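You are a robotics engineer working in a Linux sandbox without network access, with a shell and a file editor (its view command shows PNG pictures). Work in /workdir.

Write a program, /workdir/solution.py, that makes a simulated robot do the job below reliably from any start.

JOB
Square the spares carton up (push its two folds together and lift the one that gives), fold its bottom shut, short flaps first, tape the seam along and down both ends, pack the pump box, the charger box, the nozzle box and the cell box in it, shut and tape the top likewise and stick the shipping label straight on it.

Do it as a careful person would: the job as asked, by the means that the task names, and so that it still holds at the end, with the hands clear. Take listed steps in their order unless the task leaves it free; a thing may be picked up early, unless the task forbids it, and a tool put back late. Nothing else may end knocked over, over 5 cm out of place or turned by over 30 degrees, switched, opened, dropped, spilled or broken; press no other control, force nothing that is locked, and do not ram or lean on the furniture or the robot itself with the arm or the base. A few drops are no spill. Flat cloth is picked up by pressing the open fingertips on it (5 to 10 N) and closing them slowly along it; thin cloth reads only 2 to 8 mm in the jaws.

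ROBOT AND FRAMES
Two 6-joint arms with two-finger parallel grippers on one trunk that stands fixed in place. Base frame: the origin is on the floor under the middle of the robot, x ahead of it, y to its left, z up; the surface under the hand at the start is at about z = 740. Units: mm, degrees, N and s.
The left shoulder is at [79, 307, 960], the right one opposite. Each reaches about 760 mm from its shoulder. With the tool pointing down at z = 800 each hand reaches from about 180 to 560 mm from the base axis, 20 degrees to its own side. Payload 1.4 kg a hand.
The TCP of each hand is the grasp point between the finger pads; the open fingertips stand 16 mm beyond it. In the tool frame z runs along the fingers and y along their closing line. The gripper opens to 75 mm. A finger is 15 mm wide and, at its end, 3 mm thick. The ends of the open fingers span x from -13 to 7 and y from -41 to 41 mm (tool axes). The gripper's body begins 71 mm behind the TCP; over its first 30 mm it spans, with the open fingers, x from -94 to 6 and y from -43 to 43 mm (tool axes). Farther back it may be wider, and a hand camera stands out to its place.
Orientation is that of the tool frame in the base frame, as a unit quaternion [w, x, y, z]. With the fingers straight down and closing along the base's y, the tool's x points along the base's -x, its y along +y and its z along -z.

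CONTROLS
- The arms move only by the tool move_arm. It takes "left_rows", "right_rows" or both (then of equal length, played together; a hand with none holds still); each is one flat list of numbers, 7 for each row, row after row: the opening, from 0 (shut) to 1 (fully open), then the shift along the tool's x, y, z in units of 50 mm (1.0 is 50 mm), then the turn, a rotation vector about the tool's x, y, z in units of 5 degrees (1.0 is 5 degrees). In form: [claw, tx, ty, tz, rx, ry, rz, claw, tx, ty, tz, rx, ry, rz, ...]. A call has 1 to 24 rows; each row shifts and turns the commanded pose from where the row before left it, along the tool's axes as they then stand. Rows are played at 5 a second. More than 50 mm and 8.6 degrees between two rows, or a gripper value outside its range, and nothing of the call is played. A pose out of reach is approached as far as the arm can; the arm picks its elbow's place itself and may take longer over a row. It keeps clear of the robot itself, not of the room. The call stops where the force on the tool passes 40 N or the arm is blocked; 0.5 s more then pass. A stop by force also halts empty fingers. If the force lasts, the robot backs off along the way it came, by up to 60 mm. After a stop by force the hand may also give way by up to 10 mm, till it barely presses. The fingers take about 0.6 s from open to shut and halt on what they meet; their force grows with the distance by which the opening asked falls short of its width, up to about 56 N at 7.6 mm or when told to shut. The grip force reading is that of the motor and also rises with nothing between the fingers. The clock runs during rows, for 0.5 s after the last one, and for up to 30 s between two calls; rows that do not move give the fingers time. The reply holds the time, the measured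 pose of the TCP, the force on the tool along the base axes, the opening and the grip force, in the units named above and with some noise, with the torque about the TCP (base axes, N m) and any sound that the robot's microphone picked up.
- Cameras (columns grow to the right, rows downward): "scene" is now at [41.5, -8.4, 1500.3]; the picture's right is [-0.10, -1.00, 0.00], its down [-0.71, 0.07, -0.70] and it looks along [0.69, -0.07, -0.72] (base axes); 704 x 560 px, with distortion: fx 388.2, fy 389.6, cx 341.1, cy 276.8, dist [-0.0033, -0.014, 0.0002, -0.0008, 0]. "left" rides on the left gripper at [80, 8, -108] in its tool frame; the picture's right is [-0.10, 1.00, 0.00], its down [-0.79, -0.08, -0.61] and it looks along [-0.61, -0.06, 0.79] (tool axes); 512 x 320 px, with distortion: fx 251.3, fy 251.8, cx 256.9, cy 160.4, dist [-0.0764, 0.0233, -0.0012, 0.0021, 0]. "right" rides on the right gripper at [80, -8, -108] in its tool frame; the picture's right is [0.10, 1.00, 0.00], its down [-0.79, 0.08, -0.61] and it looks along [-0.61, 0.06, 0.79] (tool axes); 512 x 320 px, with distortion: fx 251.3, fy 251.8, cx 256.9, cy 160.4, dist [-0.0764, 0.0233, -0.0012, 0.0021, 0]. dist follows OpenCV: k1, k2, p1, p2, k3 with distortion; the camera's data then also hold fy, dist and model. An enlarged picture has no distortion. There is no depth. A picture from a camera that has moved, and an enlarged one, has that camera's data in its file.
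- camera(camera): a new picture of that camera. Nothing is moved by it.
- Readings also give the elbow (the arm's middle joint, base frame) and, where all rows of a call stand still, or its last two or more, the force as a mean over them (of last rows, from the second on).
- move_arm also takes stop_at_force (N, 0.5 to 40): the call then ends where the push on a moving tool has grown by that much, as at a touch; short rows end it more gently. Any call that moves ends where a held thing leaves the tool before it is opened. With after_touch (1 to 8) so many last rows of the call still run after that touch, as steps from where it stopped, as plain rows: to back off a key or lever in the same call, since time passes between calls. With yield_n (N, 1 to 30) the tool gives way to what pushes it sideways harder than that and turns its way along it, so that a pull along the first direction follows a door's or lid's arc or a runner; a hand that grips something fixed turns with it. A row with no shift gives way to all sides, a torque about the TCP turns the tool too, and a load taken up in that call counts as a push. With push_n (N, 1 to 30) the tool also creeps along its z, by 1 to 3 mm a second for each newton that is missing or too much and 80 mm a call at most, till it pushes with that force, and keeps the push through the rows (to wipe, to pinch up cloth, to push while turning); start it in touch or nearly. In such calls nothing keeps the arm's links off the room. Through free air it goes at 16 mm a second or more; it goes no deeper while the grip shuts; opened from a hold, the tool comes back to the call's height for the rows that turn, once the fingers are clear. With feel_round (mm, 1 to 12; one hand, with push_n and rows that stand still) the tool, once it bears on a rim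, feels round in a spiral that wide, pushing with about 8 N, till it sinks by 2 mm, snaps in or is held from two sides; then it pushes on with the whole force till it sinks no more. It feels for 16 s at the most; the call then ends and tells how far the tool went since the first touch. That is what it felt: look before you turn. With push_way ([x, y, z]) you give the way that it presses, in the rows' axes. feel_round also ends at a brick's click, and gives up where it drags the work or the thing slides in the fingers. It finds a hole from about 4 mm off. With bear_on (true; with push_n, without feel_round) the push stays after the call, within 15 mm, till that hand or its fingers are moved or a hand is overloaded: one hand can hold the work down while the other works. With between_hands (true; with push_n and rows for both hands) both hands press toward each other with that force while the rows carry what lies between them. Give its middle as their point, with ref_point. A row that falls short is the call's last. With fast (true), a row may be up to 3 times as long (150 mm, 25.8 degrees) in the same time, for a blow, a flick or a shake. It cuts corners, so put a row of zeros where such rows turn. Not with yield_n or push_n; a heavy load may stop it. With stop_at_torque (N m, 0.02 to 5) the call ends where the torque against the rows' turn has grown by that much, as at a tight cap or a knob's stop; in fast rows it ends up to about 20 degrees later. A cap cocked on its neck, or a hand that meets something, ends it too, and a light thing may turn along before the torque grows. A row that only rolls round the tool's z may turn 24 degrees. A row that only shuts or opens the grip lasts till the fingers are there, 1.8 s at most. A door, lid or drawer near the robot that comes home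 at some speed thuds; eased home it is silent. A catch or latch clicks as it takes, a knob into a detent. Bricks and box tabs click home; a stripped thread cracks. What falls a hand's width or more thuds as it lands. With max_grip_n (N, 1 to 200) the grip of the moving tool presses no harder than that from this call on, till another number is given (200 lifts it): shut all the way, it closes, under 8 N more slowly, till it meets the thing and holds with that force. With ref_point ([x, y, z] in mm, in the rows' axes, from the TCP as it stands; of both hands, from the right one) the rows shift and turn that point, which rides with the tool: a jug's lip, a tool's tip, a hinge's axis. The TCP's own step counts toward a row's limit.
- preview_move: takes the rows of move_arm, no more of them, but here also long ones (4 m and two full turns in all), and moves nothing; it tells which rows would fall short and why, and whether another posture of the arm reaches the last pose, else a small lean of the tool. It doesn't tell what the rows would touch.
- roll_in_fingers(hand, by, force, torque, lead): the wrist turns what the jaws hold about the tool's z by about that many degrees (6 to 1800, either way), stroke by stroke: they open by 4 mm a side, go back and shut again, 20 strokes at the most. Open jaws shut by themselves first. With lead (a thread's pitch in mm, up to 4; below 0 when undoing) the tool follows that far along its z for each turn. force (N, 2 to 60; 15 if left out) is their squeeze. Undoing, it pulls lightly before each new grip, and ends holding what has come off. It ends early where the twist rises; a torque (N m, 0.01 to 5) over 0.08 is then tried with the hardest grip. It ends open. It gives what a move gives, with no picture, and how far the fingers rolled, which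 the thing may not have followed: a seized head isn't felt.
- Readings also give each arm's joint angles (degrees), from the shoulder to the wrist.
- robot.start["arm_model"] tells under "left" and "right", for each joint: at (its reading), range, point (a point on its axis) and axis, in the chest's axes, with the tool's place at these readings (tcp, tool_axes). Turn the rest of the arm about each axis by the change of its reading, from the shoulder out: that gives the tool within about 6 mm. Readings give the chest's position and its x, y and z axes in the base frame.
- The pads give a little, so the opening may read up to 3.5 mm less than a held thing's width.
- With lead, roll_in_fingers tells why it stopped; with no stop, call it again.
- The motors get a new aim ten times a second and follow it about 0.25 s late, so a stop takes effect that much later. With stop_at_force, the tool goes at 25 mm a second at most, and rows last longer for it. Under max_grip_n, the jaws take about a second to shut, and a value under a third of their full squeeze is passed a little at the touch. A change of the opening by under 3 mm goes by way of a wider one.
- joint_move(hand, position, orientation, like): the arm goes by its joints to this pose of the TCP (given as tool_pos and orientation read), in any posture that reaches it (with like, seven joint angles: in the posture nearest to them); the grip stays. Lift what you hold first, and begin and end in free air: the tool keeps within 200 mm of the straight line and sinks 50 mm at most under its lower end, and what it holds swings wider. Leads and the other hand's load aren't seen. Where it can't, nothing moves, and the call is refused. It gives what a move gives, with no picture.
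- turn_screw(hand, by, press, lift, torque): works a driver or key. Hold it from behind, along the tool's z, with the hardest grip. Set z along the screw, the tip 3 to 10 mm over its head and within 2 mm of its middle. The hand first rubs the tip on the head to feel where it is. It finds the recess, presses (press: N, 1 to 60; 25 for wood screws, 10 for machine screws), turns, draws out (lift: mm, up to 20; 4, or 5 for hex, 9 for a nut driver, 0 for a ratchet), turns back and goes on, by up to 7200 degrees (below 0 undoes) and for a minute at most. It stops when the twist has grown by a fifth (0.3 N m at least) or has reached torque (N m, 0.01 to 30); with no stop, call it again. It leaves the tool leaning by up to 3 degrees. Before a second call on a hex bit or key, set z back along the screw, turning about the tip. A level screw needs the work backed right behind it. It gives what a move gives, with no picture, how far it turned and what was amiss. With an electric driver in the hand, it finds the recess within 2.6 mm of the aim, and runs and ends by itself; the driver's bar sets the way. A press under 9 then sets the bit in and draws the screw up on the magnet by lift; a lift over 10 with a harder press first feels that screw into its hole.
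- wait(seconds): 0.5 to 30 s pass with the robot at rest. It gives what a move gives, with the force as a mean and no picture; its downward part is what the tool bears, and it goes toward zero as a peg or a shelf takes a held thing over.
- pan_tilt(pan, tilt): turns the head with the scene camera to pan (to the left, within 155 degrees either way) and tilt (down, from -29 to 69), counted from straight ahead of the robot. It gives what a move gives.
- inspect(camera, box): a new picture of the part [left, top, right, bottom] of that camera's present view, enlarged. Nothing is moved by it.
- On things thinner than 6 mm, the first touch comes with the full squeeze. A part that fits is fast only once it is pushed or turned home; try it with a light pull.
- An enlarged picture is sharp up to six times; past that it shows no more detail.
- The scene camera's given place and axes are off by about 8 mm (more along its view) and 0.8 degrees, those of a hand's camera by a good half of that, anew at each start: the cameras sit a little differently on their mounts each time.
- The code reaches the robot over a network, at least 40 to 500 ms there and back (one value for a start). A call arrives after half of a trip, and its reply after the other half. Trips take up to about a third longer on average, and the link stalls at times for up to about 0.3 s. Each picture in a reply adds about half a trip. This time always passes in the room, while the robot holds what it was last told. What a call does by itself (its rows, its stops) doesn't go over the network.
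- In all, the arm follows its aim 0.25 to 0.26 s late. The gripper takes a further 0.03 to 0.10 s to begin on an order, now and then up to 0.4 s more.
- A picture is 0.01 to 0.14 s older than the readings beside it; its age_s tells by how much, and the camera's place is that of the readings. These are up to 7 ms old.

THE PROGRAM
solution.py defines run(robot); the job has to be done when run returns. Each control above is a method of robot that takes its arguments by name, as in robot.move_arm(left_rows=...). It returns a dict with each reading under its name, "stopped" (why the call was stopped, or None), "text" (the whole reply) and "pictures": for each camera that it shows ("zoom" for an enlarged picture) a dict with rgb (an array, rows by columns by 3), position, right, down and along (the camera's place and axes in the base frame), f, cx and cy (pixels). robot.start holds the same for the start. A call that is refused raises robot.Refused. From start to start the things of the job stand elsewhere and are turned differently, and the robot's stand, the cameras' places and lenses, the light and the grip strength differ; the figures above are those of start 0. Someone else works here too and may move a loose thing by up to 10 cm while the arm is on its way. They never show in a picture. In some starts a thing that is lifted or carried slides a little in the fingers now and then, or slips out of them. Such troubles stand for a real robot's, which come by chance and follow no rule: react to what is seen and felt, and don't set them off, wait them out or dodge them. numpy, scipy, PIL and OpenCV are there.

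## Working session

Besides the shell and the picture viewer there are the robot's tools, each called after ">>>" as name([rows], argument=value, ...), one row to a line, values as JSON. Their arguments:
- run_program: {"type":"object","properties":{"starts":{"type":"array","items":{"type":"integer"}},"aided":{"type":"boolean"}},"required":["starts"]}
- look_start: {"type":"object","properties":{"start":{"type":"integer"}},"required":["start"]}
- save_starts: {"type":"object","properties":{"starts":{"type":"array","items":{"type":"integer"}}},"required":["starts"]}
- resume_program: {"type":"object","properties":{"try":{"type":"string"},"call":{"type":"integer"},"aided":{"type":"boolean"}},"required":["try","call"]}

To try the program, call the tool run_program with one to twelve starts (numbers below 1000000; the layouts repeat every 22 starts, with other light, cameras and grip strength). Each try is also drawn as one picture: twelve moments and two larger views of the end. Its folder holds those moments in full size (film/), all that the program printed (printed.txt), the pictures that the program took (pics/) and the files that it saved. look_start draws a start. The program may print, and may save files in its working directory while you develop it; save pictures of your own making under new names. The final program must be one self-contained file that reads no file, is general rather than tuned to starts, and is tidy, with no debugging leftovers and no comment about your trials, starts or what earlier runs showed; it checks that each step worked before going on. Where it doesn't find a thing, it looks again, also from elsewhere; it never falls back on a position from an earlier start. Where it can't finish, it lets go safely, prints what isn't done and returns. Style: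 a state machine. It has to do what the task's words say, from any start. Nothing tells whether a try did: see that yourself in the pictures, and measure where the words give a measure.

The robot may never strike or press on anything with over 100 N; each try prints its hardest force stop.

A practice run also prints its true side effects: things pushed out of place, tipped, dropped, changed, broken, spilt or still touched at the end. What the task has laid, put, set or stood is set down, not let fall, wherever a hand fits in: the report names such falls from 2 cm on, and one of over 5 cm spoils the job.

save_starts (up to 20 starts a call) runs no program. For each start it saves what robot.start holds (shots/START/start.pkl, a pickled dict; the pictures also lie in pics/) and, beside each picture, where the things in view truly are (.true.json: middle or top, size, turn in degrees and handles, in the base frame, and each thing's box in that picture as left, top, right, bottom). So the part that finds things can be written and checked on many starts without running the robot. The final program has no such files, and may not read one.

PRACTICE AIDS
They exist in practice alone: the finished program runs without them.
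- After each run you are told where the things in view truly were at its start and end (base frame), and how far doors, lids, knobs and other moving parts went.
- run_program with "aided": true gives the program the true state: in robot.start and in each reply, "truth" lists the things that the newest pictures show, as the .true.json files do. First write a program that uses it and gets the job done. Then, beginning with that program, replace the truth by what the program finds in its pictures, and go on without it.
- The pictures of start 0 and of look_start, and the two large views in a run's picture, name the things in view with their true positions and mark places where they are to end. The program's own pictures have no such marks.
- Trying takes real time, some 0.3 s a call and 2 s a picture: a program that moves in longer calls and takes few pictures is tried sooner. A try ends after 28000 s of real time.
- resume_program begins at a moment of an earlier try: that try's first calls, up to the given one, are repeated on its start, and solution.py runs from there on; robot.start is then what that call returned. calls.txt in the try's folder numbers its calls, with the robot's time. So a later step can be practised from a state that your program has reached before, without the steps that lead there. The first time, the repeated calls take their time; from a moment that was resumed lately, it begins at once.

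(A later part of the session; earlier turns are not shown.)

```bash
cd /workdir; cat dev/mock.py; cat dev/mock_extra.py 2>/dev/null || cat mock_extra.py
```

```text
"""kinematic mock: python3 mock.py layouts... ; uses ../solution.py (dev build)"""
import sys,json,pickle,os,time,io,contextlib
os.chdir('/tmp');exec(compile(open('/workdir/solution.py').read(),'solution.py','exec'))
def layout(s):
    d={}
    for cam in ('left','right','scene'):
        T=json.load(open(f'/workdir/shots/{s}/pics/000_{cam}.true.json'));T=T['things'] if isinstance(T,dict) else T
        d.update({t['name']:t for t in T})
    f=f'/workdir/runs/039_start{s+22}/log.pkl'
    if os.path.exists(f): d.update(pickle.load(open(f,'rb'))['truth'])
    tb=true_carton(type('P',(),dict(truth={k:dict(v,at=0) for k,v in d.items()}))(),Tube(0,0,0,0))
    sh=d.get('folded teal t-shirt',dict(centre=[257,446]))['centre'];sx=round((sh[0]-7)/50)*50+7;sy=round((sh[1]+4)/50)*50-4
    d.setdefault('carton leaflet',dict(name='carton leaflet',centre=[sx+382,sy-631,873],yaw=-90))
    d.setdefault('red tape gun',dict(name='red tape gun',centre=[tb.foot[0]+69+(60 if s==8 else 0),tb.foot[1]-406,769],yaw=10))
    return d,tb
class Mock:
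    class Refused(Exception): pass
    def __init__(s,lay):
        s.A={n:Arm(n) for n in('left','right')};st=pickle.load(open(f'/workdir/shots/{lay}/start.pkl','rb'))
        s.q={n:np.delete(np.array(st[n+'_joint angles']),2) for n in s.A};s.w={n:75. for n in s.A};s.t=0;s.held={n:False for n in s.A};s.truth,s.tube=layout(lay);s.start=s.reply();s.start['truth']=list(s.truth.values())
    def reply(s):
        r=dict(t=round(s.t,1),stopped=None,text='')
        for n in s.A: r[n+'_joint angles']=np.insert(s.q[n],2,0).tolist();r[n+'_grip_width']=s.w[n]
        return r
    def move_arm(s,**k):
        for n,A in s.A.items():
            if n+'_rows' in k:
                p,R=A.pose(s.q[n]);rows=np.reshape(k[n+'_rows'],(-1,7));assert len(rows)<=24
                for r in rows:
                    assert np.linalg.norm(r[1:4])<=1 and np.linalg.norm(r[4:])*5<=8.6 and 0<=r[0]<=1,r
                    p=p+R@r[1:4]*50;R=R@rotation_of(r[4:]*5)
                s.q[n]=A.joints(p,R);s.w[n]=r[0]*75 if r[0] else (s.w[n]-26 if 'max_grip_n' in k else s.w[n] if s.held[n] else 0);s.held[n]=not r[0] and(s.held[n] or 'max_grip_n' in k)
                if 'max_grip_n' in k and not r[0]: pass
        s.t+=len(rows)*.2+.7;return s.reply()
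    def wait(s,seconds): s.t+=seconds;return s.reply()
    def __getattr__(s,k): return lambda **kw:s.reply()
class MockEyes:
    def __init__(s,body):
        s.body=body;s.T=body.robot.r.truth;s.sightings=[];s.wide=type('W',(),dict(place=vec(41,-8,1500)))
    def xy(s,n,d=0): return (*s.T[n]['centre'][:2],s.T[n]['yaw']+d)
    def table(s):
        x,y,yaw=s.xy('carton leaflet',90);x-=100;return (x,y,yaw),np.array([[x-345,y-460],[x,y+455]])
    def label(s,g): return label_block(*s.xy('shipping label',90))
    def carton(s,g,loose=()): return g
    def tube(s,g): return g or s.body.robot.r.tube
    def missing(s,things): return []
    def taped(s,c): return True
    def still_there(s,c): return False
    def box(s,n,g,but=()): return g or box_block(n,*s.xy(n+' box'))
    def stuck_label(s,c): return Block(c.top+c.across*LABEL_ASIDE,yawed(c.yaw-90),vec(57,38,0))
    def packed_box(s,n,g,c): return g
    def gun(s,g): return g or Gun(*s.xy('red tape gun'))
    def sight(s,arm,on=False): s.sightings.append((on,));return True
    def calibrate(s): return 30
if os.path.exists('/workdir/dev/mock_extra.py'): exec(open('/workdir/dev/mock_extra.py').read())
def go(lay):
    P=Proxy(Mock(lay));job=DevJob(P);job.eyes=MockEyes(job.body);state=job.start;job.sink=lambda *a:True;out=[];t0=time.time();job.trace=lambda *a:None;job.mock=True
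    job.note=(lambda w,p:(max(x.cost for x in p.values())>1.6 or w=='drag') and out.append('%s:%s'%(w,'/'.join('%.1f'%min(x.cost,99) for x in sorted(p.items(),key=lambda i:i[0].name) for x in x[1:])))) if len(LAYS)>1 else job.note
    globals()['print']=builtins.print
    if len(LAYS)>1: globals()['print']=lambda *a,**k:out.append('<'+' '.join(map(str,a)).replace(' is in the way','').replace('the ','')+'>')
    try:
        for _ in range(150):
            if not state or state.__name__==UNTIL: break
            if job.visits[state.__name__]>14: raise Trouble('loop')
            state=job.step(state)
    except (Trouble,Halt) as e: out.append('TROUBLE %s %s'%(state.__name__,e))
    __import__('builtins').print(lay,job.spot,'%ds %dcalls %.0fcpu'%(P.t,P.n,time.time()-t0),' '.join(out),flush=True)
LAYS=[int(a) for a in sys.argv[1:]] or list(range(22))
if __name__=='__main__':
    if len(LAYS)==1: go(LAYS[0])
    else:
        import multiprocessing as mp
        with mp.Pool(2) as p: p.map(go,LAYS,1)
_route=Arm.route
def route(s,goal,blocks,others):
    r=_route(s,goal,blocks,others)
    if r is None:
        for q in (s.read,goal):
            b=s.balls(q)[0];print(s.name,q.round().astype(int),s.pose(q)[0].round(),'berth %.0f'%s.berth(q,blocks,others),'blocks',[(i,int(g)) for i,k in enumerate(list(blocks)+TRUNK) for g in [gaps_to_blocks(b,[k]).min()] if g<22],len(blocks),'other %.0f'%gaps_to_balls(b,others).min())
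    return r
Arm.route=route

def play(s,plans,what,pace=8.0):
    for k in range(len(next(iter(plans.values())).free)): s.body.move({a:p.free[k] for a,p in plans.items()},pace=pace)
DevJob.play=play
```

```bash
cd /workdir; cat src/1_geom.py src/2_arm.py src/3_things.py src/4_body.py
```

```text
"""Squares the spares carton up, shuts and tapes its bottom, packs it, shuts and tapes its top, labels it.

The job is a state machine (class Job). Each state looks with the head camera, plans the hands' poses
against a model of the room, acts, and looks again to see whether the step worked.
Units: mm, degrees, N; base frame unless said otherwise.
"""
import itertools
import math
from collections import Counter, namedtuple

import cv2
import numpy as np
from scipy.optimize import least_squares, minimize
from scipy.sparse.csgraph import dijkstra
from scipy.spatial.distance import cdist
from scipy.spatial.transform import Rotation

# ---------------------------------------------------------------------------------------------- geometry

EYE = np.eye(3)
AHEAD, LEFT, UP = EYE
TABLE_Z = 740.0

Block = namedtuple("Block", "centre axes half")


class Trouble(Exception):
    """A step did not go as it should."""


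def vec(*parts):
    return np.array(parts, float)


def unit(v):
    v = np.asarray(v, float)
    return v / np.linalg.norm(v, axis=-1, keepdims=True)


def cos_sin(degrees):
    return np.cos(np.radians(degrees)), np.sin(np.radians(degrees))


def wrap(degrees, period=360):
    return (degrees + period / 2) % period - period / 2


def heading(v):
    return math.degrees(math.atan2(v[1], v[0]))


def turn(axis, degrees):
    """Rotation about an axis; an array of angles gives an array of rotations."""
    x, y, z = unit(axis)
    cross = np.array([[0, -z, y], [z, 0, -x], [-y, x, 0]])
    c, s = cos_sin(np.asarray(degrees, float)[..., None, None])
    return EYE + s * cross + (1 - c) * (cross @ cross)


def yawed(degrees):
    return turn(UP, degrees)


def rotation_vector(axes):
    return np.degrees(Rotation.from_matrix(axes).as_rotvec())


def rotation_of(vector):
    return Rotation.from_rotvec(np.radians(vector)).as_matrix()


def tool_axes(pointing, closing):
    """Tool frame whose fingers lie along pointing and close as nearly as may be along closing."""
    z = unit(pointing)
    y = unit(closing - z * (closing @ z))
    return np.column_stack([np.cross(y, z), y, z])


def string_of_balls(start, end, count, radius):
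    """Balls (x, y, z, radius) along a line; start and end may be arrays of points."""
    share = np.linspace(0, 1, count)[:, None]
    centres = np.asarray(start, float)[..., None, :] * (1 - share) + np.asarray(end, float)[..., None, :] * share
    return np.concatenate([centres, np.full(centres.shape[:-1] + (1,), float(radius))], -1)


def placed(balls, origin, axes):
    """Balls given in a frame, moved to where that frame (or each of an array of frames) stands."""
    centres = balls[:, :3] @ np.swapaxes(axes, -1, -2) + origin[..., None, :]
    return np.concatenate([centres, np.broadcast_to(balls[:, 3:], centres.shape[:-1] + (1,))], -1)


def gaps_to_blocks(balls, blocks):
    """Each ball's distance from the nearest block, below zero inside one."""
    nearest = np.full(balls.shape[:-1], 1e3, np.float32)
    points = balls[..., :3].astype(np.float32).reshape(-1, 3).T
    for block in blocks:
        axes = block.axes.T.astype(np.float32)
        out = np.abs(axes @ points - (axes @ block.centre)[:, None].astype(np.float32))
        out -= block.half[:, None].astype(np.float32)
        gap = np.sqrt((np.maximum(out, 0) ** 2).sum(0)) + np.minimum(out.max(0), 0)
        np.minimum(nearest, gap.reshape(nearest.shape), out=nearest)
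    return nearest - balls[..., 3]


def thinned(balls):
    """Fewer balls that fill about the same room."""
    balls = balls.reshape(-1, 4)
    balls = balls[np.argsort(-balls[:, 3])]
    return balls[np.unique((balls[:, :3] // 24).astype(int), axis=0, return_index=True)[1]] + vec(0, 0, 0, 4)


def gaps_to_balls(balls, others):
    """Each ball's distance from the nearest of the other balls."""
    points = balls[..., :3].reshape(-1, 3)
    gaps = [(cdist(part, others[:, :3]) - others[:, 3]).min(1) for part in np.array_split(points, 1 + len(points) // 2000)]
    return np.concatenate(gaps).reshape(balls.shape[:-1]) - balls[..., 3]


# ---------------------------------------------------------------------------------------------- the arms

JOINT_LOW = vec(-148, -88, 26, -88, 2, -118)
JOINT_HIGH = vec(173, 118, 175, 88, 178, 118)
JOINT_STIFFNESS = vec(80, 80, 80, 10, 10, 10)  # N m per radian
JOINT_TRAVEL = vec(1.0, 0.9, 0.7, 0.5, 0.4, 0.25)  # how much a degree of each joint counts in a route
ARM_DOUBT = vec(5, 5, 4, 0.5, 0.5, 0.8, 0.8, 0.8, 1.8, 1.8, 1.5)  # the usual size of Arm.correct's errors
UPPER_ARM, FOREARM, WRIST, HAND = vec(0, 0, 264), vec(245, 0, 60), vec(74, 0, 0), vec(166.3, 0, -44)
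LEVEL = np.array([[0, 0, 1], [0, 1, 0], [-1, 0, 0.0]])  # tool axes with the fingers pointing ahead
FINGERTIP = vec(0, 0, 13.5)
TIP_HALF = vec(6, 3, 0)  # half the size of the shut fingertips
FULL_OPENING = 75.0
FINGER_EDGES = unit([(0, 0.3, -1), (0, -0.3, -1), (-0.97, 0.3, -1), (-0.97, -0.3, -1)])  # from the tip; they are slippery
TRUNK = [Block(vec(-100, 0, 600), EYE, vec(260, 440, 293)), Block(vec(-35, 0, 1200), EYE, vec(30, 35, 310)),
         Block(vec(10, 0, 1490), EYE, vec(55, 70, 50))]

Load = namedtuple("Load", "balls weight middle width", defaults=(0.0,))  # what a hand holds, in the tool frame
NO_LOAD = Load(np.zeros((0, 4)), 0.0, np.zeros(3))

# One moment of a contact: the fingertip (or the finger named by finger, -1 or 1 along the tool's y) lies
# on point and pushes with force; into is the direction into the surface.
# how tells whether any part of the finger will do, only its tip, or only its tip so square on that it grips.
ANYHOW, BY_TIP, GRIPPING = range(3)
Touch = namedtuple("Touch", "point into force blocks opening finger how", defaults=(0.0, 0, BY_TIP))
Plan = namedtuple("Plan", "free pressing axes cost")  # joint angles without and with the push


def hand_balls(side, opening):
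    """The gripper in the tool frame, without the last 14 mm of its fingers."""
    parts = [string_of_balls((-44, 0, -110), (-44, 0, -166), 2, 35),
             string_of_balls((15, 0, -118), (55, 8 * side, -118), 3, 8), [[82, 8 * side, -116, 18]]]
    for x in (-4, -44, -84):
        parts += [string_of_balls((x, -38, z), (x, 38, z), 2, 10) for z in (-68, -91)]
    outline = np.vstack([np.linspace((6, 2), (6, -58), 7), np.linspace((-19, 2), (-90, -58), 9),
                         np.linspace((-12, -12), (-40, -54), 4)])
    x, z = outline.T
    for y in (-1, 1):
        parts.append(np.column_stack([x, y * (opening / 2 + 3 + (16 - z) * 0.31), z, 0 * z]))
        if opening > 10:
            parts.append(np.column_stack([x, y * opening / 2 + 0 * z, z, 0 * z])[:16:2])
    return np.vstack(parts)


class Arm:
    """One arm: its geometry, what it was last told and what it holds."""

    def __init__(self, name):
        self.name = name
        self.side = 1 if name == "left" else -1
        self.correct(np.zeros(len(ARM_DOUBT)))
        self.told = self.read = None
        self.opening = FULL_OPENING
        self.width = FULL_OPENING
        self.load = NO_LOAD

    def correct(self, errors):
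        """Takes over how the arm differs from its drawing: its base's shift and tilt, its joints' zeros."""
        self.base = vec(60, 300 * self.side, 960) + errors[:3]
        self.tilt = rotation_of(vec(*errors[3:5], 0))
        self.offsets = errors[5:]

    def chain(self, q):
        """The tool's place and axes, the joints' places and the joints' axes."""
        q = q + self.offsets
        way = -self.side
        axes = self.tilt @ yawed(way * q[..., 0])
        hinge = axes[..., 1]
        shoulder = self.base + axes @ vec(20, 0, 0)
        axes = axes @ turn(LEFT, q[..., 1])
        elbow = shoulder + axes @ UPPER_ARM
        axes = axes @ turn(LEFT, q[..., 2] - 90)
        wrist = elbow + axes @ FOREARM
        axes = axes @ turn(LEFT, q[..., 3])
        knuckle, swing = wrist + axes @ WRIST, -way * axes[..., 2]
        axes = axes @ yawed(-way * (q[..., 4] - 90)) @ turn(AHEAD, way * q[..., 5])
        points = [self.base + 0 * elbow, shoulder, elbow, wrist, knuckle, knuckle]
        lines = [way * UP + 0 * elbow, hinge, hinge, hinge, swing, way * axes[..., 0]]
        return knuckle + axes @ HAND, axes @ LEVEL, np.stack(points, -2), np.stack(lines, -2)

    def pose(self, q=None):
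        return self.chain(self.read if q is None else q)[:2]

    def tip(self, q=None):
        place, axes = self.pose(q)
        return place + axes @ FINGERTIP

    def joints(self, place, axes):
        """Joint angles for poses; for a pose out of reach the elbow comes out straight, past its limit."""
        way = -self.side
        knuckle = (place - axes @ (LEVEL.T @ HAND) - self.base) @ self.tilt
        swing = np.degrees(np.arctan2(knuckle[..., 1], knuckle[..., 0]))
        rest = yawed(-swing) @ self.tilt.T @ axes @ LEVEL.T
        bend = np.degrees(np.arcsin(np.clip(rest[..., 1, 0], -1, 1)))
        pitch = np.degrees(np.arctan2(-rest[..., 2, 0], rest[..., 0, 0]))
        roll = np.degrees(np.arctan2(-rest[..., 1, 2], rest[..., 1, 1]))
        c, s = cos_sin(pitch)
        out = np.hypot(knuckle[..., 0], knuckle[..., 1]) - 20 - WRIST[0] * c
        high = knuckle[..., 2] + WRIST[0] * s
        span, upper, fore = np.hypot(out, high), UPPER_ARM[2], np.linalg.norm(FOREARM)

        def corner(a, b, opposite):
            return np.degrees(np.arccos(np.clip((a * a + b * b - opposite * opposite) / (2 * a * b), -1, 1)))

        lift = np.degrees(np.arctan2(out, high)) - corner(upper, span, fore)
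        elbow = 180 - corner(upper, fore, span) + math.degrees(math.atan2(FOREARM[2], FOREARM[0]))
        q = np.stack([way * swing, lift, elbow, wrap(pitch - lift - elbow + 90), 90 - way * bend, way * roll], -1)
        return q - self.offsets

    @staticmethod
    def play_left(q):
        """Degrees to the nearest joint limit."""
        return np.minimum(q - JOINT_LOW, JOINT_HIGH - q).min(-1)

    def give(self, q, point, force):
        """How far the soft joints give way when the hand exerts force at point."""
        _, _, points, lines = self.chain(q)
        torque = (np.cross(np.asarray(point)[..., None, :] - points, force) * lines).sum(-1) / 1000
        return np.degrees(torque / JOINT_STIFFNESS)

    def bearing(self, q):
        """What has to be told for the arm to stand at q with its load."""
        place, axes = self.pose(q)
        return q + self.give(q, place + axes @ self.load.middle, UP * self.load.weight)

    def push(self, point):
        """The force exerted at point, reckoned from how far the joints have given way."""
        weight = 1 / vec(0.4, 0.4, 0.4, 0.06, 0.06, 0.06) * np.radians(JOINT_STIFFNESS)
        each = np.column_stack([self.give(self.read, point, force) * weight for force in EYE])
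        return np.linalg.lstsq(each, (self.told - self.bearing(self.read)) * weight, rcond=None)[0]

    def balls(self, q=None, opening=None):
        """The arm and its load as balls, and for each the share of the usual clearance that it needs."""
        place, axes, points, _ = self.chain(self.read if q is None else q)
        hand = hand_balls(self.side, self.width if opening is None else opening)
        balls = np.concatenate([placed(np.vstack([hand, self.load.balls]), place, axes),
                                string_of_balls(points[..., 4, :], points[..., 3, :], 2, 36),
                                string_of_balls(points[..., 3, :], points[..., 2, :], 6, 42)], -2)
        need = np.ones(balls.shape[-2])
        need[:len(hand)] = np.minimum(1, 0.1 + (16 - hand[:, 2]) / 100)
        return balls, need

    def clearance(self, q, blocks, others=None, opening=None):
        """Distance from the blocks and, less a wider berth, from the other arm's balls."""
        balls, need = self.balls(q, opening)
        gap = (gaps_to_blocks(balls, list(blocks) + TRUNK) / need).min(-1)
        if others is not None:
            gap = np.minimum(gap, (gaps_to_balls(balls, others) / need).min(-1) - 15)
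        return gap

    def berth(self, q, blocks, others):
        """Like clearance, but the plain distance of any part, the fingertips too."""
        tips = string_of_balls(FINGERTIP - LEFT * self.width / 2, FINGERTIP + LEFT * self.width / 2, 2, 5)
        balls = np.concatenate([self.balls(q)[0], placed(tips, *self.pose(q))], -2)
        return np.minimum(gaps_to_blocks(balls, list(blocks) + TRUNK), gaps_to_balls(balls, others) - 15).min(-1)

    def any_axes(self, near):
        """A spread of the tool orientations that this arm can take near a point."""
        bend, pitch, roll = np.array(list(itertools.product(range(-77, 78, 11), range(-10, 111, 10),
                                                            range(-110, 111, 20)))).T
        return yawed(heading(near - self.base)) @ turn(LEFT, pitch) @ yawed(bend) @ turn(AHEAD, roll) @ LEVEL

    def cost(self, free, pressing, blocks, others=None, opening=None, wanted=True):
        """How tight each of some postures is: well under 1 is roomy, 5 is touching or at a joint's limit."""
        play = np.minimum(self.play_left(free), self.play_left(pressing))
        cost = np.full(play.shape, 1e6)
        able = (play > 0) & wanted
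        if able.any():
            gap = self.clearance(free[able], blocks, others, opening)
            twist = np.linalg.norm((pressing - free)[able], axis=-1)
            cost[able] = (np.exp(np.minimum((11 - gap) / 7, 12)) + np.exp((5 - play[able]) / 4)
                          + 0.3 * (twist / 25) ** 2)
        return cost

    def touching(self, touch, axes):
        """Joint angles, without and with the push, for a touch made with the tool turned to axes."""
        tip = touch.point - touch.into * (np.abs(touch.into @ axes) @ TIP_HALF)[..., None]
        free = self.joints(tip - axes @ (FINGERTIP + vec(0, touch.finger * touch.opening / 2, 0)), axes)
        return free, free + self.give(free, tip, touch.force)

    def plan(self, touches, choices=None, others=None, swivel=24):
        """The roomiest run of tool orientations for a run of touches.

        choices holds the orientations allowed (one array, or one for each touch, matched by index), others
        the other arm's balls at each touch; the choice changes by swivel degrees a touch at the most.
        """
        if choices is None:
            choices = self.any_axes(touches[len(touches) // 2].point)
        if np.ndim(choices) == 3:
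            choices = [choices] * len(touches)
        flat = choices[0].reshape(-1, 9)
        total, came_from, postures = None, [], []
        for k, touch in enumerate(touches):
            postures.append(self.touching(touch, choices[k]))
            cost = np.zeros(len(choices[k]))
            if touch.how != ANYHOW:
                rake = np.degrees(np.arcsin((-touch.into @ choices[k] @ FINGER_EDGES.T).min(-1)))
                cost += np.exp((10 - rake) / 6)
            if touch.how == GRIPPING:
                slant = np.degrees(np.arccos(choices[k][..., 2] @ touch.into * 0.9999))
< truncated lines 318-390 >
... = ("left", "right"), ("far", "near")


def sheet(start, end, reach):
    """The four corners of a sheet that reaches out from the edge start-end."""
    return np.array([start, end, end + reach, start + reach])


def sheet_block(corners):
    first, second = corners[1] - corners[0], corners[3] - corners[0]
    axes = np.column_stack([unit(first), unit(second), unit(np.cross(first, second))])
    return Block(corners.mean(0), axes, vec(np.linalg.norm(first), np.linalg.norm(second), CARD) / 2)


class Tube:
    """The carton as it lies on one long wall, from flat (angle 0) to square (angle 90); its far end may be shut."""

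    def __init__(self, x, y, yaw, angle, shut=False):
        self.foot = vec(x, y, TABLE_Z + CARD / 2)  # the middle of the wall that lies on the table
        self.yaw, self.angle, self.shut = yaw, angle, shut
        self.ahead, self.along = yawed(yaw)[:, 0], yawed(yaw)[:, 1]

    def bent(self, angle, shove=0.0, swivel=0.0):
        """The same at another angle, shoved and swivelled to the right."""
        return Tube(*(self.foot - self.along * shove)[:2], self.yaw - swivel, angle)

    def slope(self):
        c, s = cos_sin(self.angle)
        return UP * s - self.along * c

    def on_wall(self, side, up):
        """A point on the outside of the left (1) or right (-1) wall, and the direction into that wall."""
        into = side * np.cross(self.ahead, self.slope())
        return self.foot + self.along * side * HALF_LENGTH + self.slope() * up - into * CARD / 2, into

    def sheets(self):
        low = [self.foot + self.along * side * HALF_LENGTH for side in (1, -1)]
        high = [corner + self.slope() * 2 * HALF_WIDTH + UP * max(0, CARD - self.angle / 4) for corner in low]
        walls = ((low[0], low[1], HALF_HEIGHT), (high[0], high[1], HALF_HEIGHT),
                 (low[0], high[0], SHORT_HINGE), (low[1], high[1], SHORT_HINGE))
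        return [sheet(a - self.ahead * (hinge + FLAP), b - self.ahead * (hinge + FLAP),
                      self.ahead * (2 * hinge + FLAP * (2 - self.shut))) for a, b, hinge in walls]

    def blocks(self):
        return [sheet_block(corners) for corners in self.sheets()]

    def middle(self):
        return self.foot + self.slope() * HALF_WIDTH


class Carton:
    """The squared carton standing on its lower flaps (stilts) or on its shut bottom.

    flaps holds how far each upper flap is folded inward; yaw 0 puts the seam along the base's y, and skew
    is how far the end walls are out of square.
    """

    def __init__(self, x, y, yaw, stilts, flaps=None, skew=0.0):
        self.yaw, self.stilts, self.skew = yaw, stilts, skew
        self.centre = vec(x, y, TABLE_Z + HALF_HEIGHT + (FLAP if stilts else CARD / 2))
        self.axes = yawed(yaw)
        self.across, self.along = yawed(yaw + skew)[:, 0], self.axes[:, 1]
        self.flaps = dict.fromkeys(SIDES, 0.0) | (flaps or {})
        self.top = self.centre + UP * (HALF_HEIGHT + CARD / 2)

    def folded(self, **flaps):
        return Carton(*self.centre[:2], self.yaw, self.stilts, self.flaps | flaps, self.skew)

    def moved(self, x, y, yaw):
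        return Carton(x, y, yaw, self.stilts, self.flaps, self.skew)

    def middle(self):
        return self.centre

    def seam_patches(self):
        """Patches along the seam and down the left end, which the tape has to cover."""
        ends = [self.top + self.along * along for along in np.linspace(-112, 112, 5)]
        corner = self.top + self.along * (HALF_LENGTH + CARD / 2)
        return [sheet(a - self.across * 9, a + self.across * 9, b - a)
                for a, b in (*zip(ends, ends[1:]), (corner - UP * 8, corner - UP * 36))]

    def hinge(self, side):
        """The middle of a flap's hinge, the outward direction there, and half the hinge."""
        across, along = SIDES[side]
        middle = self.centre + self.across * across * HALF_WIDTH + self.along * along * HALF_LENGTH
        if side in SHORT_FLAPS:
            out = vec(-self.across[1], self.across[0], 0) * along
            return middle + UP * SHORT_HINGE, out, self.across * (HALF_WIDTH - CARD)
        return middle + UP * HALF_HEIGHT, self.axes[:, 0] * across, self.along * (HALF_LENGTH - CARD / 2)

    def on_flap(self, side, up, aside=0.0):
        """A point on the outside of a flap, and the direction into the flap."""
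        middle, out, half = self.hinge(side)
        c, s = cos_sin(self.flaps[side])
        into = -out * c - UP * s
        return middle + (UP * c - out * s) * up + unit(half) * aside - into * CARD / 2, into

    def flap_sheet(self, side):
        middle, out, half = self.hinge(side)
        c, s = cos_sin(self.flaps[side])
        return sheet(middle - half, middle + half, (UP * c - out * s) * FLAP)

    def wall_sheet(self, side):
        middle = self.hinge(side)[0]
        half = self.across * HALF_WIDTH if side in SHORT_FLAPS else self.along * HALF_LENGTH
        return sheet(middle - half, middle + half, UP * (TABLE_Z - middle[2]))

    def sheets(self):
        return [self.flap_sheet(side) for side in SIDES] + [self.wall_sheet(side) for side in SIDES]

    def blocks(self):
        return [sheet_block(corners) for corners in self.sheets()]


ROLLER, ROLL = vec(141, -50, 0), vec(31, 8, 0)  # in the gun's own frame
ROLLER_RADIUS = 12.5
GUN_BALLS = np.vstack([string_of_balls(ROLLER - UP * 14, ROLLER + UP * 14, 3, 13), [[112, -32, 0, 22]],
                       [[*(ROLL + yawed(a) @ AHEAD * 27), 29] for a in range(0, 360, 45)],
                       string_of_balls((-15, -17, 0), (-140, -17, 0), 6, 16)])


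class Gun:
    """The tape gun as it lies on the table; its own x runs from the handle to the roller."""

    def __init__(self, x, y, yaw):
        self.centre, self.yaw, self.axes = vec(x, y, TABLE_Z + 29), yaw, yawed(yaw)

    def blocks(self):
        parts = ((ROLL, (54, 54, 29)), ((120, -38, 0), (34, 25, 29)), ((-78, -17, 0), (76, 13, 17)))
        return [Block(self.centre + self.axes @ middle, self.axes, vec(*half)) for middle, half in parts]


class Grip:
    """Where the tool sits on a thing, in the thing's own frame; the thing's x leans the fingers, its y is pinched."""

    def __init__(self, place, lean, side, width, load):
        c, s = cos_sin(lean)
        self.place, self.axes, self.width = place, tool_axes(AHEAD * s - UP * c, LEFT * side), width
        self.load = Load(placed(load.balls, -place @ self.axes, self.axes.T), load.weight,
                         (load.middle - place) @ self.axes, width)

    def tool_pose(self, centre, axes):
        return centre + axes @ self.place, axes @ self.axes

    def thing_pose(self, place, axes):
        axes = axes @ self.axes.T
        return place - axes @ self.place, axes


GUN_LOAD = Load(GUN_BALLS, 4.8, vec(25, 0, -3))
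TAPING_GRIP = Grip(vec(-55, -17, -6), 15, -1, 22, GUN_LOAD)  # with the hand's camera toward the roll
CARRYING_GRIPS = [Grip(vec(-70, -17, -6), lean, 1, 22, GUN_LOAD) for lean in (10, 22, 34)]


def taping_axes(along, tilt):
    """The gun's axes as it rolls along a direction, roller down, its handle tilted forward by tilt."""
    c, s = cos_sin(tilt)
    x, y = -UP * c - along * s, UP * s - along * c
    return np.column_stack([x, y, np.cross(x, y)])


BOX_SIZES = {"pump": vec(105, 36, 34), "charger": vec(85, 46, 34), "nozzle": vec(70, 44, 28), "cell": vec(60, 36, 22)}
LABEL_SIZE = vec(114, 76)
LABEL_Z = 815.0


def box_block(name, x, y, yaw, floor=TABLE_Z):
    return Block(vec(x, y, floor + BOX_SIZES[name][2] / 2), yawed(yaw), BOX_SIZES[name] / 2)


def box_balls(box):
    """Balls that fill a box, or a box at each of many places."""
    length, width, height = box.half
    radius = min(width, height)
    reach = AHEAD * (length - radius)
    return placed(np.vstack([string_of_balls(LEFT * y - reach, LEFT * y + reach, 4, radius)
                             for y in (width - radius, radius - width)]), box.centre, box.axes)


def some_of(places, index):
    return places._replace(centre=places.centre[index], axes=places.axes[index])


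def box_grip(half, lean, side, depth):
    """A grip across the middle of a box of that half size, with the fingertips depth below its top."""
    c, s = cos_sin(lean)
    place = UP * (half[2] - depth) - (AHEAD * s - UP * c) * FINGERTIP[2]
    load = Load(box_balls(Block(np.zeros(3), EYE, half)), half.prod() * 8e-5, np.zeros(3))
    return Grip(place, lean, side, 2 * half[1], load)


def leaning_grips(box):
    return [box_grip(box.half, lean, side, 18) for lean in range(-45, 46, 15) for side in (1, -1)]


def blocks_of(thing):
    return [thing] if isinstance(thing, Block) else thing.blocks()


def box_corners(block):
    return block.centre + np.array(list(itertools.product((-1, 1), repeat=3))) * block.half @ block.axes.T


def leaflet_blocks(x, y, yaw):
    """The leaflet's easel, from the middle of its foot."""
    leaning = yawed(yaw) @ turn(LEFT, 20)
    return [Block(vec(x, y, TABLE_Z) + leaning @ vec(40, 0, 141), leaning, vec(40, 210, 141))]


def feeder_block(label):
    return Block(label.centre + label.axes @ vec(26, 0, -38), label.axes, vec(59, 60, 37))


def label_block(x, y, yaw, height=LABEL_Z):
    return Block(vec(x, y, height), yawed(yaw), vec(*LABEL_SIZE / 2, 0))


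def gun_red_parts(centre, axes):
    """The corners of the roll's hub and of the handle."""
    hub = ROLL + CIRCLE * 35.7 + UP * 27
    handle = np.vstack([vec(x, -17, 0) + CIRCLE[:, (2, 0, 1)] * (0, 13.4, 18.8) for x in (-154, -30)])
    return [centre + part @ axes.T for part in (hub, handle)]


# ---------------------------------------------------------------------------------------------- moving

class Body:
    """Sends joint paths to the robot and keeps its readings."""

    def __init__(self, robot):
        self.robot = robot
        self.left, self.right = self.arms = Arm("left"), Arm("right")
        self.sounds = ""
        self.take(robot.start)
        for arm in self.arms:
            arm.told = arm.read

    def other(self, arm):
        return self.right if arm is self.left else self.left

    def take(self, reply):
        for arm in self.arms:
            if arm.name + "_joint angles" in reply:
                arm.read = np.delete(np.array(reply[arm.name + "_joint angles"], float), 2)
                arm.width = reply[arm.name + "_grip_width"]
        self.sounds += str(reply.get("heard") or "")
        return reply

    def wait(self, seconds):
        self.take(self.robot.wait(seconds=seconds))

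    def reset(self, arm):
        """Tells the arm to stand where it is, so that the commanded pose is known again."""
        q = np.clip(arm.read, JOINT_LOW + 1, JOINT_HIGH - 1)
        place, axes = Arm(arm.name).pose(q)
        x, y, z, w = Rotation.from_matrix(axes).as_quat().tolist()
        try:
            self.take(self.robot.joint_move(hand=arm.name, position=place.tolist(), orientation=[w, x, y, z],
                                            like=np.insert(q, 2, 0).tolist()))
        except self.robot.Refused:
            return
        arm.told = q

    @staticmethod
    def rows(arm, joints, opening):
        """move_arm's rows that take the arm's commanded pose through these joint angles."""
        places, axes = Arm(arm.name).pose(np.vstack([arm.told, joints]))
        shifts = np.einsum("ni,nij->nj", np.diff(places, axis=0), axes[:-1]) / 50
        swings = rotation_vector(np.swapaxes(axes[:-1], 1, 2) @ axes[1:]) / 5
        return np.column_stack([np.full(len(shifts), opening / FULL_OPENING), shifts, swings])

    @staticmethod
    def spread(starts, paths, pace):
        """Cuts paths of equally many legs into rows of about pace mm."""
        rows = {arm: [] for arm in paths}
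        for k in range(len(next(iter(paths.values())))):
            legs = {arm: (path[k - 1] if k else starts[arm], path[k]) for arm, path in paths.items()}
            count = 1
            for arm, (a, b) in legs.items():
                places, axes = arm.pose(np.linspace(a, b, 9))
                shift = np.linalg.norm(np.diff(places, axis=0), axis=1).max()
                swing = np.linalg.norm(rotation_vector(np.swapaxes(axes[:-1], 1, 2) @ axes[1:]), axis=1).max()
                count = max(count, math.ceil(8 * max(shift / pace, swing / min(8.0, pace / 3))))
            for arm, (a, b) in legs.items():
                rows[arm].extend(np.linspace(a, b, count + 1)[1:])
        return {arm: np.array(joints) for arm, joints in rows.items()}

    def move(self, paths, pace=15.0, settle=2, jolts=1, **options):
        """Plays joint paths, one for each arm named, together; then stands still for settle rows.

        It goes on after as many stops by force as jolts says.
        """
        paths = {arm: np.clip(np.reshape(path, (-1, 6)), JOINT_LOW + 0.3, JOINT_HIGH - 0.3)
                 for arm, path in paths.items()}
        left_over = self.spread({arm: arm.told for arm in paths}, paths, pace)
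        left_over = {arm: np.vstack([joints] + [joints[-1]] * settle) for arm, joints in left_over.items()}
        while len(next(iter(left_over.values()))):
            rows = {arm.name + "_rows": self.rows(arm, joints[:24], arm.opening).ravel().tolist()
                    for arm, joints in left_over.items()}
            reply = self.take(self.robot.move_arm(**rows, **options))
            for arm, joints in left_over.items():
                arm.told = arm.read if reply["stopped"] else joints[:24][-1]
            if any(arm.width < arm.load.width - 6 for arm in self.arms):
                raise Trouble("what a hand held has slipped from it")
            if reply["stopped"]:
                jolts -= "left the tool" not in reply["stopped"]
                if jolts < 0:
                    raise Trouble(reply["stopped"])
                row = int(reply["stopped"].split("row")[1].split()[0].strip(":,"))
                rest = {arm: joints[min(row, len(joints) - 1):] for arm, joints in left_over.items()}
                left_over = self.spread({arm: arm.told for arm in paths}, rest, pace + 1)
            elif "out of reach" in reply["text"]:
                for arm in paths:
                    self.reset(arm)
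                raise Trouble("a pose was out of reach")
            else:
                left_over = {arm: joints[24:] for arm, joints in left_over.items()}

    def grip(self, arm, opening, force=200):
        """Opens or shuts one hand where it stands."""
        arm.opening = opening
        self.move({arm: arm.told}, settle=6 if force < 200 else 4, max_grip_n=force)

    def trim(self, arm, q, rounds=2):
        """Goes to q in free air and takes out the sag of the joints; tells how far off it had to aim."""
        self.move({arm: arm.bearing(q)})
        for _ in range(rounds):
            miss = arm.pose(q)[0] - arm.pose()[0]
            if np.linalg.norm(miss) < 1.5:
                break
            self.move({arm: arm.shifted(arm.told, miss.clip(-12, 12))})
        return arm.pose(arm.told)[0] - arm.pose(arm.bearing(q))[0]
```

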